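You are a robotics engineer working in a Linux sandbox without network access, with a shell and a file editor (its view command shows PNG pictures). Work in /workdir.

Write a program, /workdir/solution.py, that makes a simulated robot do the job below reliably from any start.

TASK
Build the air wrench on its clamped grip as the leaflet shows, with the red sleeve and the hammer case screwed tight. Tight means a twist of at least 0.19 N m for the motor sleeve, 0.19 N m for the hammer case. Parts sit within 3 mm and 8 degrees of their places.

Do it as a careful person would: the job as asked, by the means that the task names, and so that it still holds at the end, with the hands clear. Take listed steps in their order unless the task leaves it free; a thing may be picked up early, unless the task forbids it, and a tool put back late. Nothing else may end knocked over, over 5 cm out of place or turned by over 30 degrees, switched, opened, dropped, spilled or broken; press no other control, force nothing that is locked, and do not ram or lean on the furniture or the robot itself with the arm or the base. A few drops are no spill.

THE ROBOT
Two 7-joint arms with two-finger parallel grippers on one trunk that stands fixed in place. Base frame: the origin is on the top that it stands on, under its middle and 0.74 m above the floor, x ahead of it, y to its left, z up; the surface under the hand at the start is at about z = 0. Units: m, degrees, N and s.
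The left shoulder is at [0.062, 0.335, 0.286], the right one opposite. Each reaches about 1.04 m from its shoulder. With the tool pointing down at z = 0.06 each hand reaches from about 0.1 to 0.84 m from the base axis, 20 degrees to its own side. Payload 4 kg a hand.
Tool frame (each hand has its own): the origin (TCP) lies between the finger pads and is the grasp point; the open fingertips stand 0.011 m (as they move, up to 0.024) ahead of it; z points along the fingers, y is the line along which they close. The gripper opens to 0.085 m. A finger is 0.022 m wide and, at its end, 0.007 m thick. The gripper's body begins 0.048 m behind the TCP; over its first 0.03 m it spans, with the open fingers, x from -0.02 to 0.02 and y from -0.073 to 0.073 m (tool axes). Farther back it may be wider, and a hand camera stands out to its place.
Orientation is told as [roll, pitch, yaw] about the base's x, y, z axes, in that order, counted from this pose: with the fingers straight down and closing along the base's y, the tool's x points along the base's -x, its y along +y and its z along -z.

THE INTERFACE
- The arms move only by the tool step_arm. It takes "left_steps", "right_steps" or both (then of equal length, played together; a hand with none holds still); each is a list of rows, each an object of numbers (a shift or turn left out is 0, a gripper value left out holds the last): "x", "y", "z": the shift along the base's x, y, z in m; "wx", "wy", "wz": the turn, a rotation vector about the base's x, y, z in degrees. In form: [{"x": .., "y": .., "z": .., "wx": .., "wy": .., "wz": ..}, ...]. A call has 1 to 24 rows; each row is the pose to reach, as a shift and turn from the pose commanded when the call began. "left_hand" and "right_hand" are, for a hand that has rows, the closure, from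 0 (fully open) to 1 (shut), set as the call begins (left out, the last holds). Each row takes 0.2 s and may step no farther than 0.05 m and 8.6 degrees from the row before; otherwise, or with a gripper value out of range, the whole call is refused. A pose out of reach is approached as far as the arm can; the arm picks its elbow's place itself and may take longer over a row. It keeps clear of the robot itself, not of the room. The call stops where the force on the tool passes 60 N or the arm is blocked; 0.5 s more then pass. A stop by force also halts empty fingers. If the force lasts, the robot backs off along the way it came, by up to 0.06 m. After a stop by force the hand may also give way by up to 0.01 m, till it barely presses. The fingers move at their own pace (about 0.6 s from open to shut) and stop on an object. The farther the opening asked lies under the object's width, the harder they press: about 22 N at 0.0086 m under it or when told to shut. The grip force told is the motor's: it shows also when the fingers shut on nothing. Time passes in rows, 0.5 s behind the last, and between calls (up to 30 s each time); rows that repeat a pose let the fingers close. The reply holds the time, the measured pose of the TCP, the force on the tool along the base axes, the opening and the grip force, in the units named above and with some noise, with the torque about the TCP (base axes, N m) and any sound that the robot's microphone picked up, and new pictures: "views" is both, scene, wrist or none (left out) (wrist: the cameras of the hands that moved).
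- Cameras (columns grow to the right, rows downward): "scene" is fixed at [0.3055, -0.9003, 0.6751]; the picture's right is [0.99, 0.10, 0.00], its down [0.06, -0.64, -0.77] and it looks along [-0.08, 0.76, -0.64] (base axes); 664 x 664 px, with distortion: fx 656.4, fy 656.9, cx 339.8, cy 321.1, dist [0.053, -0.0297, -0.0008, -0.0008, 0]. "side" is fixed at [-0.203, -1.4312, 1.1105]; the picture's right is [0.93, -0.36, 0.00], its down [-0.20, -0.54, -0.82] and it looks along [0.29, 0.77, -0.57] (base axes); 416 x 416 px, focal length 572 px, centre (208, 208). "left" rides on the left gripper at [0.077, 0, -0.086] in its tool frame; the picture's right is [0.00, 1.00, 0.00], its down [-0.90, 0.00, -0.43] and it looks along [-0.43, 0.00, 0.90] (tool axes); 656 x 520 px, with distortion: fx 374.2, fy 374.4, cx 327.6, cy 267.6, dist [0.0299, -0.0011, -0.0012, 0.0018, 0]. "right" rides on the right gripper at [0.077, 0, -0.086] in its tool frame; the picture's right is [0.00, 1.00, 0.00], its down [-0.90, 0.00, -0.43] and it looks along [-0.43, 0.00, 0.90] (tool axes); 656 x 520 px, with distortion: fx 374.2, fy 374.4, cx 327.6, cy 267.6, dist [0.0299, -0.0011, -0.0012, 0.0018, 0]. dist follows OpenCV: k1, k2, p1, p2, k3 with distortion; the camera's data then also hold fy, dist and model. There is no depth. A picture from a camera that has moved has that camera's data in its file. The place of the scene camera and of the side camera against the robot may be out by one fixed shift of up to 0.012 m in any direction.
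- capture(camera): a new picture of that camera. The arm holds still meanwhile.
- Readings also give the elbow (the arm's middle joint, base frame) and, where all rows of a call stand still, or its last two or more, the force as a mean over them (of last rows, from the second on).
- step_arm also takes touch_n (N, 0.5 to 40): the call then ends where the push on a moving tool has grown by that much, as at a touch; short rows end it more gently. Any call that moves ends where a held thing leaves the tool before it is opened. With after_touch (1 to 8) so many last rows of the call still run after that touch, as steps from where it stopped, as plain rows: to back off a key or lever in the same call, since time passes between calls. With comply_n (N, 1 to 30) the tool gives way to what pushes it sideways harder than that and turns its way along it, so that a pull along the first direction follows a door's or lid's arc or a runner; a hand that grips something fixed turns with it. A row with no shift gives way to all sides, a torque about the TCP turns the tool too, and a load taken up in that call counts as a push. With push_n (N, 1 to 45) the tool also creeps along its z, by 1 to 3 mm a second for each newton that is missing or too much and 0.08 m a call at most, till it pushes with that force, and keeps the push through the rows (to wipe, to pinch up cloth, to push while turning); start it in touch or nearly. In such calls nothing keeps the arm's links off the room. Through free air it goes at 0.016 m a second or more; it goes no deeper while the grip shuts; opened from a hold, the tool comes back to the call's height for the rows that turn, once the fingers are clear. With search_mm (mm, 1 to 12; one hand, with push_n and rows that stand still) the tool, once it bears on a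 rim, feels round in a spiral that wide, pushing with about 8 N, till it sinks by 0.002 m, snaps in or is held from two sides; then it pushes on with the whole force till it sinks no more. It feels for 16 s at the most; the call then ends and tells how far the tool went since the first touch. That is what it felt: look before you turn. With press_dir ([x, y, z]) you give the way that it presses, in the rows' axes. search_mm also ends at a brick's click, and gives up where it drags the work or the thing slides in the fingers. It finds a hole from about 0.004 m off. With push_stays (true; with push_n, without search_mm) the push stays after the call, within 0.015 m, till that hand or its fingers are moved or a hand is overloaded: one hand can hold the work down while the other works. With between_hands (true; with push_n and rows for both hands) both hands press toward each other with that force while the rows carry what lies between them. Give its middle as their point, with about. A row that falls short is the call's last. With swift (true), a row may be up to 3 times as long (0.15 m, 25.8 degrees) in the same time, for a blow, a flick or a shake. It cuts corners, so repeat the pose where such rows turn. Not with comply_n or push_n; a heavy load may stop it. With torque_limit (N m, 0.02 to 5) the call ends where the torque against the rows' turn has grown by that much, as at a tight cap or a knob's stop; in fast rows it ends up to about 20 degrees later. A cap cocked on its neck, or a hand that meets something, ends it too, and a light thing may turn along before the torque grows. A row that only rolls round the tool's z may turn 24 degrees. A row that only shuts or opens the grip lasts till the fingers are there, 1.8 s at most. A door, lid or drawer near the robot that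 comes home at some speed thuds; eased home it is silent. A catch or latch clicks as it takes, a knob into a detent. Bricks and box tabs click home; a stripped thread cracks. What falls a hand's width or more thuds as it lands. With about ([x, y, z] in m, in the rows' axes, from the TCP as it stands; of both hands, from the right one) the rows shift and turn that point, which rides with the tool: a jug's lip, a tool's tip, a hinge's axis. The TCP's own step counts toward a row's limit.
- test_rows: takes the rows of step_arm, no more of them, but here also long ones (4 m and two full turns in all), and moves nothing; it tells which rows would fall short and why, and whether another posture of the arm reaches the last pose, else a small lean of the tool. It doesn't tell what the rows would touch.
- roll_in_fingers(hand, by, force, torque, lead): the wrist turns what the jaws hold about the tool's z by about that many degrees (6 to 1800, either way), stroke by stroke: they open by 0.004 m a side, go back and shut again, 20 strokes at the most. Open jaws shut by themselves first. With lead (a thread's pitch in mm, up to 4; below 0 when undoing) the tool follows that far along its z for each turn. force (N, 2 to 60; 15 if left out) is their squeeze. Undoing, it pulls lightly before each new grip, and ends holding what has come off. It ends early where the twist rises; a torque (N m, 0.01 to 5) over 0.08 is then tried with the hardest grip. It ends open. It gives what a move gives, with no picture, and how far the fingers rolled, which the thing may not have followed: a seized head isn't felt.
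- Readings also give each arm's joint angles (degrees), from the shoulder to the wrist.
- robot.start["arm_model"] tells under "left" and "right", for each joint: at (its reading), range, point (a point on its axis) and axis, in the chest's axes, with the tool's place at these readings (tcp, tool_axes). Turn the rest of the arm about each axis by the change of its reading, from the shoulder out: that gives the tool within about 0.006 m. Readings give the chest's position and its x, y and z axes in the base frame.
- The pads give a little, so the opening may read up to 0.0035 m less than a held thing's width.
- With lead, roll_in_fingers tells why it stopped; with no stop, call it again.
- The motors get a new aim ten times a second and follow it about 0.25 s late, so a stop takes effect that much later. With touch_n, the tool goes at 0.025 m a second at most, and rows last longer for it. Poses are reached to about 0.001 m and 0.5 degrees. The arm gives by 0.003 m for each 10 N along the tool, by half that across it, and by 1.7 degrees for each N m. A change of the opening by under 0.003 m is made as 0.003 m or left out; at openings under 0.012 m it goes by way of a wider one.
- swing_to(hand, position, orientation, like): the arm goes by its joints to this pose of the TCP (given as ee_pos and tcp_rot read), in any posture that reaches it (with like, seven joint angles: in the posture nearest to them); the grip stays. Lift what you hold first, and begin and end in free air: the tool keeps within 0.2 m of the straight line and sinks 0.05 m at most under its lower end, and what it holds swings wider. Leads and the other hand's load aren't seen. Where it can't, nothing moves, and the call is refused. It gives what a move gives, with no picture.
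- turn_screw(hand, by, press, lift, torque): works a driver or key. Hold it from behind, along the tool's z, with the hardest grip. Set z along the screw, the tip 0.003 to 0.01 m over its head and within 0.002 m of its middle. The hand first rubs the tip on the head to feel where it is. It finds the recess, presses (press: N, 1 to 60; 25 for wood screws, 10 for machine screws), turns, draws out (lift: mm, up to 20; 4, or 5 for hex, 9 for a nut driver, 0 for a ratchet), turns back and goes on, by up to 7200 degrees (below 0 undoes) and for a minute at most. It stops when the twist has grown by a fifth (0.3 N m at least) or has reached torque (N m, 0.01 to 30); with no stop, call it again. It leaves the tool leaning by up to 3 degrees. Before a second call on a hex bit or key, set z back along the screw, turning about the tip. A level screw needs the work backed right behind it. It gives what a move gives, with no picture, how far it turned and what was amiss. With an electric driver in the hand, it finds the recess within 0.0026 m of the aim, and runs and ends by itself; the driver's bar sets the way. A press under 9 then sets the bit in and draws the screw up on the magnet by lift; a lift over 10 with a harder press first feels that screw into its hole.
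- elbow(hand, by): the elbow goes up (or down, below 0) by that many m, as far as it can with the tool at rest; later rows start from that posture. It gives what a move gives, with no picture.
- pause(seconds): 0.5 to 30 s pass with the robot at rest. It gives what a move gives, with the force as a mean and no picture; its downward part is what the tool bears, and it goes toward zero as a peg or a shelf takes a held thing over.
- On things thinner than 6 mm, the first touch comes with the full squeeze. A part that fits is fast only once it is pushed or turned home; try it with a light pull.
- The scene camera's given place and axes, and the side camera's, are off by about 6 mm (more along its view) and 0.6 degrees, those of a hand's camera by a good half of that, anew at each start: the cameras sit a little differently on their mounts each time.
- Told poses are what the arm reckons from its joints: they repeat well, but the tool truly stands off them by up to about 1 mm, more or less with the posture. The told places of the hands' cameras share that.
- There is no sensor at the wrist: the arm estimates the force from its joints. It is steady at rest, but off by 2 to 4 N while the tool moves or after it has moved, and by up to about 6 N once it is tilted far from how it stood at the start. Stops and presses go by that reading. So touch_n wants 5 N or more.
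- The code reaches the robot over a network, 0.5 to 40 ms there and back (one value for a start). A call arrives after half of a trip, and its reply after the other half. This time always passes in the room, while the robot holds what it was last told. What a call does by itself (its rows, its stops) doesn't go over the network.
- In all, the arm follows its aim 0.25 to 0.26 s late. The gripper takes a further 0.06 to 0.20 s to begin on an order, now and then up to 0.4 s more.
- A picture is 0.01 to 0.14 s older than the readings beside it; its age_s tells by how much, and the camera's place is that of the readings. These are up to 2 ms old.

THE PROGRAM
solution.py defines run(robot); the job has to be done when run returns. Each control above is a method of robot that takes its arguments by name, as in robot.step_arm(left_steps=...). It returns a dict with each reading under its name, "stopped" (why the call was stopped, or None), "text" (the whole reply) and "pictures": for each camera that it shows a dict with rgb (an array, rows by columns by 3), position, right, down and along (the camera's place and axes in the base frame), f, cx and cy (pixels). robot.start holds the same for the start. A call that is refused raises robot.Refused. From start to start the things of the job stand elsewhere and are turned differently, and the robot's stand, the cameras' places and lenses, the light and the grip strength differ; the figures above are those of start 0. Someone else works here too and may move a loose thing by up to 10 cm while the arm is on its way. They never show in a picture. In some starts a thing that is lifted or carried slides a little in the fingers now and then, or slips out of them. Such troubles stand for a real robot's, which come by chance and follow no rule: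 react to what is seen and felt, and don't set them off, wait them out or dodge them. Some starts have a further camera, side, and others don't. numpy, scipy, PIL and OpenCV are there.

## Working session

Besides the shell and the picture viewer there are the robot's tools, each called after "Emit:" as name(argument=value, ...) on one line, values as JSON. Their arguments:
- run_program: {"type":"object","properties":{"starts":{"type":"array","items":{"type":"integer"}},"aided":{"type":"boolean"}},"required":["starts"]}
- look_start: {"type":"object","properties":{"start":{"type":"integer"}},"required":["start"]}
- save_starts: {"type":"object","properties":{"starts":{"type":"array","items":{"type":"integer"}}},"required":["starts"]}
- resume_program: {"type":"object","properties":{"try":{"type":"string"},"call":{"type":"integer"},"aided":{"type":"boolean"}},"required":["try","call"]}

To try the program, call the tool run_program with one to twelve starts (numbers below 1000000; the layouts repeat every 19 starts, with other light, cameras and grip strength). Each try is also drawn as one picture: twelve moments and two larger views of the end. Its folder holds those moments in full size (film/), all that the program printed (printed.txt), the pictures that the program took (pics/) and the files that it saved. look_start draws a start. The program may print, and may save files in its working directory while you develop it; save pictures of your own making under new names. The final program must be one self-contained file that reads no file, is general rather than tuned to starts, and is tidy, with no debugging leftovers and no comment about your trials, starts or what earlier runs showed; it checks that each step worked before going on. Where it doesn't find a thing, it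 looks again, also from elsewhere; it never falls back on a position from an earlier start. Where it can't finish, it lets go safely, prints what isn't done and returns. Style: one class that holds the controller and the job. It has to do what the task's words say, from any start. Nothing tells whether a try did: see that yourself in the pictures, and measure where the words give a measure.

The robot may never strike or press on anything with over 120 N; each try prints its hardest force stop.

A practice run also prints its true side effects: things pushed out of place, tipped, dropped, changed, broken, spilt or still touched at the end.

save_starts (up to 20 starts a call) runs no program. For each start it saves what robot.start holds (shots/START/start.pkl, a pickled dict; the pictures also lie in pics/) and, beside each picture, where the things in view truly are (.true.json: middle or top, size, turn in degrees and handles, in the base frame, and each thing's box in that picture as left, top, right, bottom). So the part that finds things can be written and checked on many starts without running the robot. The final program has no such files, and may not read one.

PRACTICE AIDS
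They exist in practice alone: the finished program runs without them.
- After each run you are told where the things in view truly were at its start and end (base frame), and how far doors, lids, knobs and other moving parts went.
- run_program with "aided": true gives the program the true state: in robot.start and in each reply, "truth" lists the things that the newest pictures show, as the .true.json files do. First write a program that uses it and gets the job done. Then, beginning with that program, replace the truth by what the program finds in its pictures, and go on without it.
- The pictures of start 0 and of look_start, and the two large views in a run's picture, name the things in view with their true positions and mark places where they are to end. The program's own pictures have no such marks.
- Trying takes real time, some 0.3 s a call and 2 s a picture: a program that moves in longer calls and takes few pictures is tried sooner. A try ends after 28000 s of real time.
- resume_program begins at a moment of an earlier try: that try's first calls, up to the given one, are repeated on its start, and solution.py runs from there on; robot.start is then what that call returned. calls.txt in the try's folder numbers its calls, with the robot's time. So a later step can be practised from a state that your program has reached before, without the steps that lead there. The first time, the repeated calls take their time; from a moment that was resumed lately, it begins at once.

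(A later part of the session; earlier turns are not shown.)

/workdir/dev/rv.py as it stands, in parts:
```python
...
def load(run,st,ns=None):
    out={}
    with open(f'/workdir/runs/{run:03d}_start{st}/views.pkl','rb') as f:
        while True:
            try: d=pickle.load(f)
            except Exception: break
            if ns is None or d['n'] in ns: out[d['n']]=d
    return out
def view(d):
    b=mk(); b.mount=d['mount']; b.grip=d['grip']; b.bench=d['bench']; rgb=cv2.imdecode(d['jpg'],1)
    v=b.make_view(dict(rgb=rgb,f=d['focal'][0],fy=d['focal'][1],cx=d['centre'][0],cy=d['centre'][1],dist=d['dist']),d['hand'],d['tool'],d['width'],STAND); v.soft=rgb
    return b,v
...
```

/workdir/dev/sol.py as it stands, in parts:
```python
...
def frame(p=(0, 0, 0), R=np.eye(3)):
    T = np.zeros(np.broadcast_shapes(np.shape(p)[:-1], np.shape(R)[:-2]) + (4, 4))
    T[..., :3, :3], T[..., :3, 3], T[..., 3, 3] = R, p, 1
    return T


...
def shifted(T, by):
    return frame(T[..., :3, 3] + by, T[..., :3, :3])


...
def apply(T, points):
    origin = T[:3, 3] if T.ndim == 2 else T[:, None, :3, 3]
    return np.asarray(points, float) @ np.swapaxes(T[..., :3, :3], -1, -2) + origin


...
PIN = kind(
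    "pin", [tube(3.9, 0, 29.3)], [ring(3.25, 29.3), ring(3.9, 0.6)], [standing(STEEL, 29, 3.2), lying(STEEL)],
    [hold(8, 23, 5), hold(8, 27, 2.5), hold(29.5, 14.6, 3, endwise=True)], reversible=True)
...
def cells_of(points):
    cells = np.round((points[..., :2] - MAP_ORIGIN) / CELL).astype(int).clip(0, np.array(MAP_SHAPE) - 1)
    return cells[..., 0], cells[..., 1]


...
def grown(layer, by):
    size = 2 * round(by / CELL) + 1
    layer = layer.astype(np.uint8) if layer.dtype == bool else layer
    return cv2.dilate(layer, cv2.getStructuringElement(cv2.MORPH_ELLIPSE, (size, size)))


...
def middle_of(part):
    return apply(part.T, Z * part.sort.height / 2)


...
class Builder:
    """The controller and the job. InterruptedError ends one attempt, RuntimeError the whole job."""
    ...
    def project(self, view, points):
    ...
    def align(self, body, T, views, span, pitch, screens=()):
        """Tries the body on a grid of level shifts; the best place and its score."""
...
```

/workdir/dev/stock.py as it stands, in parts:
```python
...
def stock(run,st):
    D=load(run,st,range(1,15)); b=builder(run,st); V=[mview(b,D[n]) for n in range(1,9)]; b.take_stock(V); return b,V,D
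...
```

View /workdir/my/a.png

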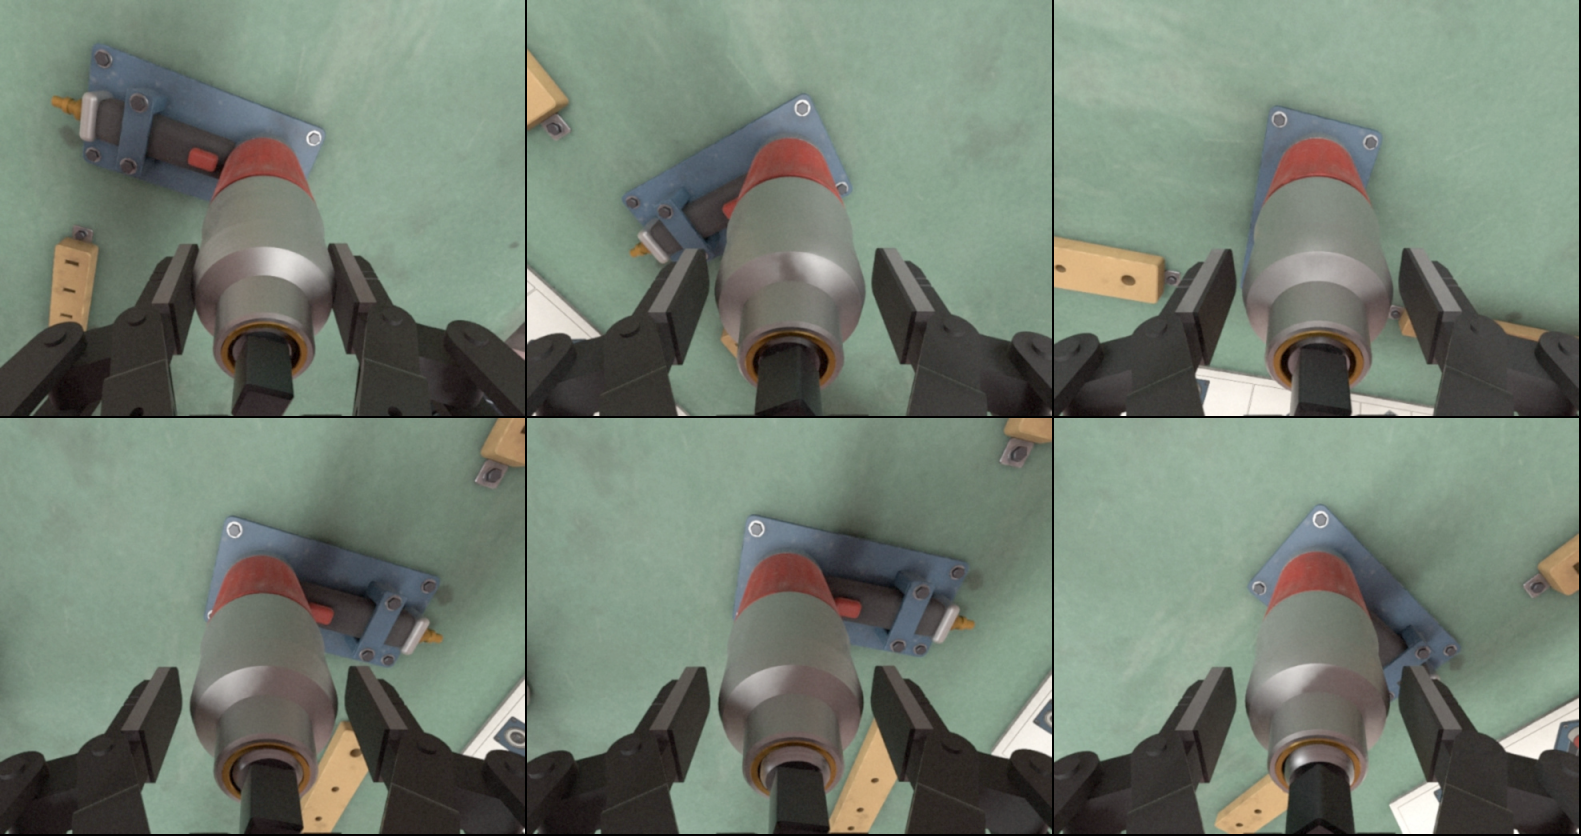

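```bash
cd /workdir/dev; cat > t.py <<'E'
from rv import *
def fits(b,v,d,level,hand):
    G=d['grip'][hand]; seat=G@frame([0,0,level*MM]); best=None
    T0=max((b.align(CASE,shifted(seat,Z*z*MM),[v],.003,.0004) for z in range(-4,5)),key=lambda t:t[1])[0]
    T,m=b.fit(CASE,T0,[v],[.002,.002,.002,0,0,0]); T2,m2=b.fit(CASE,T,[v],[.002,.002,.002,2,2,0])
    r=lambda a:np.round(a,1)
    return 'tool %s %s | case %s m%.2f | free: foot %s pad %s tilt %s m%.2f'%(r((v.tool[:3,3]-G[:3,3])/MM),r(v.tool[:2,2]*-57.3),r((T[:3,3]-G[:3,3])/MM),m,r((T2[:3,3]-G[:3,3])/MM),r((apply(T2,Z*.046)-G[:3,3])[:2]/MM),r(T2[:2,2]*57.3),m2)
for n,lv in((107,118),(108,115.3)):
    d=load(21,4006,[n])[n]; b,v=view(d); print(n,fits(b,v,d,lv,'right'))
D=load(22,4008)
for n,d in D.items():
    b,v=view(d); print(n,fits(b,v,d,111-n*.19,'left'))
E
python3 t.py
```

```text
107 tool [  1.3   0.2 175. ] [0.2 0.1] | case [  1.6   0.7 115.2] m0.50 | free: foot [  1.6   0.6 114.8] pad [1.4 0.5] tilt [-0.2 -0.2] m0.51
108 tool [ -0.4   0.8 172.3] [-1.3  0.3] | case [ -0.1   0.9 112.7] m0.48 | free: foot [  0.1   0.7 112.4] pad [-0.2  0.8] tilt [-0.4  0.1] m0.52
1 tool [  0.5  -0.7 168. ] [ 0.  -0.1] | case [  0.3  -0.4 112.8] m0.54 | free: foot [  0.3  -0.5 112.4] pad [ 0.2 -0.2] tilt [-0.   0.3] m0.58
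2 tool [ -0.3  -0.1 163.9] [-0. -0.] | case [ -0.1  -0.6 112.6] m0.48 | free: foot [ -0.2  -0.7 111.7] pad [-0.1 -0.2] tilt [0.1 0.6] m0.55
3 tool [ -0.1  -0.1 163.7] [-0. -0.] | case [ -0.6  -0.4 112.5] m0.55 | free: foot [ -0.6  -0.4 111.8] pad [-0.3 -0.2] tilt [0.4 0.2] m0.58
4 tool [ -0.1  -0.1 163.5] [-0.1  0. ] | case [ -0.5   0.2 112. ] m0.50 | free: foot [ -0.5   0.2 111.3] pad [-0.2 -0. ] tilt [ 0.3 -0.3] m0.54
5 tool [ -0.   -0.1 163.4] [0.1 0.1] | case [ -0.1  -0.  111.2] m0.51 | free: foot [ -0.3   0.3 111.1] pad [-0.1 -0. ] tilt [ 0.3 -0.4] m0.57
6 tool [  0.1  -0.2 163.2] [ 0.  -0.1] | case [  0.1   0.1 111.1] m0.50 | free: foot [ -0.2   0.4 110.9] pad [ 0. -0.] tilt [ 0.3 -0.5] m0.56
7 tool [ -0.    0.1 163. ] [-0.1 -0.4] | case [  0.    0.4 111.6] m0.48 | free: foot [ -0.1   0.4 110.8] pad [0.1 0. ] tilt [ 0.3 -0.5] m0.56
8 tool [ -0.   -0.2 162.6] [-0.3 -0.4] | case [ -0.1   0.3 110.8] m0.51 | free: foot [ -0.3   0.5 110.5] pad [-0.1  0.1] tilt [ 0.3 -0.4] m0.58
9 tool [  0.1  -0.5 163.1] [-0.4 -0.5] | case [ -0.1   0.4 111.1] m0.51 | free: foot [ -0.2   0.4 110.5] pad [-0.   0.1] tilt [ 0.2 -0.4] m0.55
10 tool [  1.   -0.7 163.7] [-0.5 -0.5] | case [  0.2   0.5 110.8] m0.48 | free: foot [  0.1   0.6 110.2] pad [0.2 0.2] tilt [ 0.2 -0.5] m0.54
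11 tool [  0.2  -0.3 163.8] [-0.7 -0.5] | case [ -0.1   0.5 110.6] m0.49 | free: foot [ -0.2   0.5 109.9] pad [-0.   0.1] tilt [ 0.2 -0.5] m0.54
12 tool [ -0.2   0.  164.1] [-0.7 -0.1] | case [ -0.1   0.4 110.4] m0.48 | free: foot [ -0.2   0.5 109.7] pad [-0.   0.1] tilt [ 0.2 -0.5] m0.52
13 tool [ -0.2  -0.3 163.6] [-0.9 -0.2] | case [ -0.    0.3 110. ] m0.47 | free: foot [ -0.4   0.5 109.4] pad [-0.1  0. ] tilt [ 0.4 -0.5] m0.53
14 tool [ -0.1  -0.1 163.4] [-1.  -0.1] | case [  0.1   0.3 110.4] m0.49 | free: foot [  0.    0.3 109.6] pad [ 0.2 -0.1] tilt [ 0.2 -0.5] m0.56
15 tool [ -0.8   0.8 163.7] [-1.1  0.1] | case [ -0.    0.1 109.6] m0.51 | free: foot [ -0.3   0.2 109.3] pad [-0.  -0.1] tilt [ 0.3 -0.4] m0.57
16 tool [ -0.8   0.4 163.7] [-0.9  0.3] | case [  0.   -0.1 109.2] m0.51 | free: foot [ -0.2   0.3 109.2] pad [-0. -0.] tilt [ 0.2 -0.4] m0.55
17 tool [ -1.2   0.9 163.9] [-1.   0.4] | case [  0.   -0.  108.9] m0.50 | free: foot [ -0.2   0.4 108.9] pad [-0.  0.] tilt [ 0.3 -0.5] m0.56
18 tool [ -0.7   0.6 164.4] [-1.2  0.6] | case [ -0.2   0.5 109.2] m0.49 | free: foot [ -0.2   0.7 108.5] pad [-0.   0.2] tilt [ 0.2 -0.6] m0.55
19 tool [ -0.3   0.6 164.5] [-1.   0.8] | case [ -0.    0.4 108.8] m0.49 | free: foot [ -0.3   0.7 108.3] pad [-0.   0.3] tilt [ 0.3 -0.5] m0.57
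20 tool [ -0.4   0.6 164.3] [-1.4  0.7] | case [ -0.    0.4 108.4] m0.48 | free: foot [ -0.2   0.7 108.1] pad [-0.   0.3] tilt [ 0.2 -0.5] m0.55
21 tool [ -0.9  -0.3 164.2] [-1.2  0.8] | case [ -0.3   0.3 108.5] m0.48 | free: foot [ -0.5   0.4 108.1] pad [-0.2  0.1] tilt [ 0.3 -0.4] m0.54
22 tool [ -0.5   0.1 164.4] [-1.5  0.8] | case [ -0.2   0.4 108.5] m0.49 | free: foot [ -0.4   0.3 107.7] pad [-0.2 -0. ] tilt [ 0.3 -0.4] m0.53
23 tool [ -0.   0. 164.] [-1.6  0.8] | case [  0.1   0.1 108. ] m0.48 | free: foot [  0.    0.5 107.5] pad [0.2 0. ] tilt [ 0.2 -0.5] m0.54
24 tool [ -0.1   0.2 164.4] [-1.2  1. ] | case [ -0.2   0.2 108.2] m0.46 | free: foot [ -0.1   0.3 107.5] pad [0.1 0. ] tilt [ 0.3 -0.4] m0.51
```

```bash
cd /workdir/dev; cat > t.py <<'E'
from seektest import *
import sol
oc=Builder.candidates
def cand(self,sort,*a):
    f=oc(self,sort,*a)
    if sort is PIN: print([(np.round(middle_of(p)*1e3).astype(int).tolist(),round(float(p.score),2),round(float(p.merit),2)) for p in f])
    return f
Builder.candidates=cand
b,V,D=stock(21,4012)
P=np.array([.505,-.279,.029]); print(b.room[cells_of(P)], grown(b.room,.004)[cells_of(P)])
ims=[]
for v in V:
    uv=b.project(v,P)
    if 30<uv[0]<620 and 30<uv[1]<490:
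        x,y=uv.astype(int); ims.append(cv2.resize(v.soft[y-30:y+30,x-30:x+30],None,fx=5,fy=5,interpolation=cv2.INTER_CUBIC)); print(v.hand,uv,v.clear[y,x])
d=load(21,4012,[84])[84]; ims.append(cv2.resize(view(d)[1].soft,(378,300))[:,:300])
cv2.imwrite('/workdir/my/a.png',np.hstack(ims)[...,::-1])
E
python3 t.py; grep "FOUND\|SEEK\|MISHAP" ../runs/021_start4012/log.txt | cut -c1-100 | tail -62 | awk '{printf "%s; ", $0}' | sed 's/MISHAP the pin/M/g; s/SEEK ..pin../S/g'; echo; grep "FOUND\|SEEK\|MISHAP\|stock" ../runs/021_start4010/log.txt | cut -c1-100
```

```text
[([326, -330, 14], 0.5, 0.97), ([505, -279, 14], 0.26, 0.92), ([716, 326, 14], 0.1, 0.72), ([73, 7, 14], 0.1, 0.71), ([-4, -49, 14], 0.19, 0.71), ([41, 40, 14], 0.05, 0.69)]
[([505, -279, 14], 0.26, 0.92), ([716, 326, 14], 0.1, 0.72), ([73, 7, 14], 0.1, 0.71), ([-4, -49, 14], 0.19, 0.71), ([41, 40, 14], 0.05, 0.69)]
0.0 0.0
right [180.79 240.82] 1
right [405.41 239.37] 1
1152 M is not where it was; 1154 S [43.3 23.6 0.0]; 1171   FOUND pin 0.25 0.6704528 [8.1 -48.6 14.0] 0.00; 1171 M can't be reached; 1184 S [8.1 -48.6 0.0]; 1230   FOUND pin 0.29 0.7413575 [-34.0 -37.5 12.1] 41.31; 1230 M can't be reached; 1238 S [-34.0 -37.5 0.0]; 1285   FOUND pin 0.25 0.71086687 [-40.1 -31.0 11.4] 52.86; 1285 M can't be reached; 1292 S [-40.1 -31.0 0.0]; 1327   FOUND pin 0.26 0.71506786 [-40.1 -22.6 3.3] 90.00; 1327 M can't be reached; 1334 S [-40.1 -22.6 0.0]; 1368   FOUND pin 0.23 0.70438606 [-29.7 -37.9 8.1] 66.17; 1368 M can't be reached; 1375 S [-29.7 -37.9 0.0]; 1408 S [140.0 -90.0 0.0]; 1433   FOUND pin 0.23 0.82480913 [43.9 22.7 13.7] 30.71; 1452 M is not where it was; 1455 S [43.9 22.7 0.0]; 1471 S [140.0 80.0 0.0]; 1500 S [140.0 -90.0 0.0]; 1528   FOUND pin 0.36 0.6580451 [-16.1 -44.5 14.0] 0.00; 1528 M can't be reached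; 1534 S [-16.1 -44.5 0.0]; 1589   FOUND pin 0.26 0.67568 [-29.1 -35.7 3.3] 90.00; 1589 M can't be reached; 1596 S [-29.1 -35.7 0.0]; 1632 S [140.0 -90.0 0.0]; 1656 S [140.0 80.0 0.0]; 1683   FOUND pin 0.24 0.70655996 [46.0 1.3 3.3] 90.00; 1683 M can't be reached; 1695 S [46.0 1.3 0.0]; 1704 S [140.0 80.0 0.0]; 1731   FOUND pin 0.23 0.45006502 [238.5 50.3 165.2] 50.12; 1753 M is not where it was; 1755 S [238.5 50.3 0.0]; 1771   FOUND pin 0.23 0.6334008 [261.7 15.9 167.0] 36.24; 1789 M is not where it was; 1791 S [261.7 15.9 0.0]; 1812 S [310.0 80.0 0.0]; 1843   FOUND pin 0.24 0.604977 [253.8 37.0 168.3] 12.62; 1862 M is not where it was; 1880 S [253.8 37.0 0.0]; 1898 S [310.0 80.0 0.0]; 1928 S [140.0 80.0 0.0]; 1957 S [310.0 -90.0 0.0]; 1984   FOUND pin 0.26 0.43919137 [385.1 35.8 22.8] 12.46; 1984 M can't be reached; 1999 S [385.1 35.8 0.0]; 2016 S [310.0 80.0 0.0]; 2046 S [480.0 80.0 0.0]; 2075   FOUND pin 0.33 0.3307483 [386.0 34.8 22.0] 15.49; 2094 M is not between the fingers; 2097 S [388.5 34.7 0.0]; 2113   FOUND pin 0.22 0.6406997 [274.2 16.2 160.9] 76.73; 2131 M is not where it was; 2133 S [274.2 16.2 0.0]; 2154 S [310.0 80.0 0.0]; 2186   FOUND pin 0.23 0.5937014 [253.8 37.3 168.2] 12.57; 2209 M is not between the fingers; 
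37 stock []
92 stock []
462 MISHAP the sleeve is not in the fingers
465 SEEK ['sleeve'] [311.0 -530.8 0.0]
485   FOUND sleeve 0.56 0.6763962 [446.4 -426.9 29.4] 90.00
702 SEEK ['pin'] [302.1 -124.6 0.0]
718 SEEK ['pin'] [310.0 -90.0 0.0]
750 MISHAP the pin can't be reached
767 SEEK ['pin'] [428.6 -91.2 0.0]
785   FOUND pin 0.28 0.68759215 [320.3 -113.1 157.6] 90.00
813 MISHAP the pin is not where it was
816 SEEK ['pin'] [320.3 -113.1 0.0]
836 SEEK ['pin'] [310.0 -90.0 0.0]
867   FOUND pin 0.24 0.68369824 [299.6 -121.2 157.6] 90.00
892 MISHAP the pin is not between the fingers
916 SEEK ['pin'] [302.6 -119.7 0.0]
934 SEEK ['pin'] [310.0 -90.0 0.0]
966 SEEK ['pin'] [310.0 -260.0 0.0]
998   FOUND pin 0.25 0.8661965 [425.6 -363.7 3.3] 90.00
1176 MISHAP the anvil sits awry in the fingers
```

View /workdir/my/a.png

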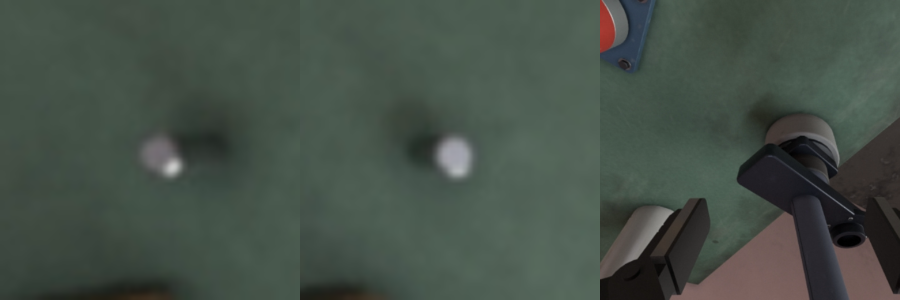

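```bash
cd /workdir/dev; cat > found.py <<'E'
import glob,re,numpy as np
rows=[]
for f in sorted(glob.glob('/workdir/runs/0*/log.txt')):
    run=int(f.split('/')[3][:3])
    if run<17: continue
    L=open(f).read().split('\n')
    for k,l in enumerate(L):
        m=re.match(r'(\d+)\s+FOUND (.*?) ([\d.]+) ([\d.]+) \[(.*)\] ([\d.]+)',l)
        if not m: continue
        name=m[2]; p=np.array(m[5].split(),float); out='?'
        for j in range(k+1,len(L)):
            x=L[j]; q=re.match(r'\d+ PICK (.*?) [\d.]+ \[(.*?)\]',x)
            if "MISHAP the %s can't be reached"%name in x: out='unreach'; break
            if 'GONE '+name in x: out='gone'; break
            if q and q[1]==name and np.linalg.norm(np.array(q[2].split(),float)-p)<25:
                for y in L[j+1:j+40]:
                    if 'MISHAP' in y and 'moved' in y: break
                    if 'MISHAP' in y and ('not where' in y or 'not between' in y or 'met some' in y or "come up" in y): out='FALSE'; break
                    if re.search('DRILL|sight|held|down|LOST',y): out='true'; break
                if out!='?': break
        rows.append((name,out,float(m[3]),float(m[4]),p,float(m[6]),f.split('/')[3]))
for name in sorted({r[0] for r in rows}):
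    for out in ('true','FALSE','unreach','gone'):
        R=sorted([r for r in rows if r[0]==name and r[1]==out],key=lambda r:r[2])
        if R: print(name,out,len(R),' '.join('%d/%d%s%s'%(r[2]*100,r[3]*100,'^' if r[4][2]>45 else '','l' if min(abs(r[5]-a) for a in (0,90,95,180))>8 else '') for r in (R[:16] if out=='true' else R[-30:])))
E
python3 found.py
```

```text
alloy plate true 16 51/68 53/69 53/68 54/68 54/68 56/69 56/66 56/69 56/68 57/69 57/68 59/70 59/69 59/69 60/69 60/69
anvil true 21 27/76 28/80 28/80 32/74 33/78 33/77 34/76 36/76 36/80 36/75 36/72 37/84 39/84 40/80 41/76 42/77
bearing true 34 28/57 38/92 38/92 39/82 40/76 40/76 40/81 40/81 40/86 40/82 41/85 41/90 41/88 41/85 41/91 42/90
bearing FALSE 2 26/57l 42/85
bearing unreach 2 34/56l 45/57l
bronze plate true 18 55/65 56/67 56/64 56/65 57/67 57/64 57/67 57/55 59/43 59/67 60/68 60/67 60/69 60/68 60/68 61/69
bronze plate FALSE 7 22/64 22/62l 23/59 24/54 24/53 43/47l 43/48l
bronze plate unreach 12 23/58l 24/70l 26/69l 26/41 26/49l 27/63 28/78l 28/49l 28/66l 30/59 30/80l 40/81
bush true 19 45/88 46/89 47/90 49/61 49/93 50/94 50/92 50/94 51/92 51/89 51/94 51/94 51/94 51/95 52/87 53/94
bush FALSE 1 49/92
bush unreach 1 46/92
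cage true 20 40/87 41/86 43/85 44/86 45/83 46/84 47/86 47/83 47/82 47/81 48/84 48/85 50/83 50/86 51/83 52/84
cage FALSE 1 49/86
case true 21 26/65l 31/65 33/78l 34/74l 34/88 36/87 36/50 38/64 38/85 39/87 40/83 40/87 41/86 41/81 42/80 43/80
case FALSE 1 32/87
cylinder true 28 35/83 37/86 38/83 38/85 39/86 39/86 39/88 39/86 41/85 41/78 41/82 41/81 41/82 42/81 42/86 43/83
cylinder FALSE 1 43/81
pin true 54 23/80 23/78 23/76 23/73 24/83 24/70 24/85 24/75 24/69 25/73 25/86 26/86 26/86 26/84 26/75 26/72
pin FALSE 25 22/31l 22/64^l 23/82l 23/82l 23/45^l 23/63^l 23/59^l 24/64 24/68^ 24/60^l 25/66l 25/33l 27/62l 27/63 27/40l 27/88 28/68^ 28/57l 30/75^ 31/56l 31/47l 32/54l 32/54l 33/33l 40/96
pin unreach 28 22/55 23/66l 23/70 23/70l 24/65l 24/71 24/70 25/67l 25/43 25/67 25/71l 26/64l 26/71 26/67 26/43l 27/72 27/63 28/66l 28/74l 30/60l 30/68^l 31/65l 31/75 32/63 33/69 34/32 36/65 37/73
pin gone 1 22/43
rotor true 20 28/80l 31/80 32/83 32/78 33/82 34/74 34/66 35/82 35/83 35/77 35/81 36/82 38/80 38/85 42/86 42/87
sleeve true 20 41/50 46/52 47/47 52/73 53/74 53/71 54/74 55/75 55/68 55/71 55/67 56/72 56/67 56/73 56/71 57/75
spring true 16 24/64l 26/78 32/71 32/84 35/71 35/79 36/85 36/83 37/90 39/86 40/85 41/79 41/79 42/85 42/82 43/80
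spring FALSE 3 26/67 28/70 39/85
vane true 120 25/71 26/83l 27/61 30/69l 30/66l 31/71 31/54 32/84 32/65l 33/66 33/66 33/93 33/94 34/66 34/73 34/87
vane FALSE 63 26/49 26/48l 27/65l 27/67l 27/30^ 28/37l 28/63l 28/65l 28/42l 28/58l 28/49 28/38^ 28/66l 28/53 28/70l 30/51l 31/52l 32/67l 32/36l 33/53l 33/53 33/36l 34/69 36/60 39/68 39/30l 45/86 50/76 50/75 52/76
vane unreach 67 31/72l 31/78l 33/82l 33/72l 33/66l 33/75l 33/64 34/78l 34/83l 34/66 34/74 35/76l 35/81l 35/73 38/71 40/72 42/74l 42/82 45/85 46/86 46/86 46/85l 47/75 48/78 48/81 48/50 48/73 51/79 51/76 52/77
vane gone 3 25/55l 47/71 49/72
```

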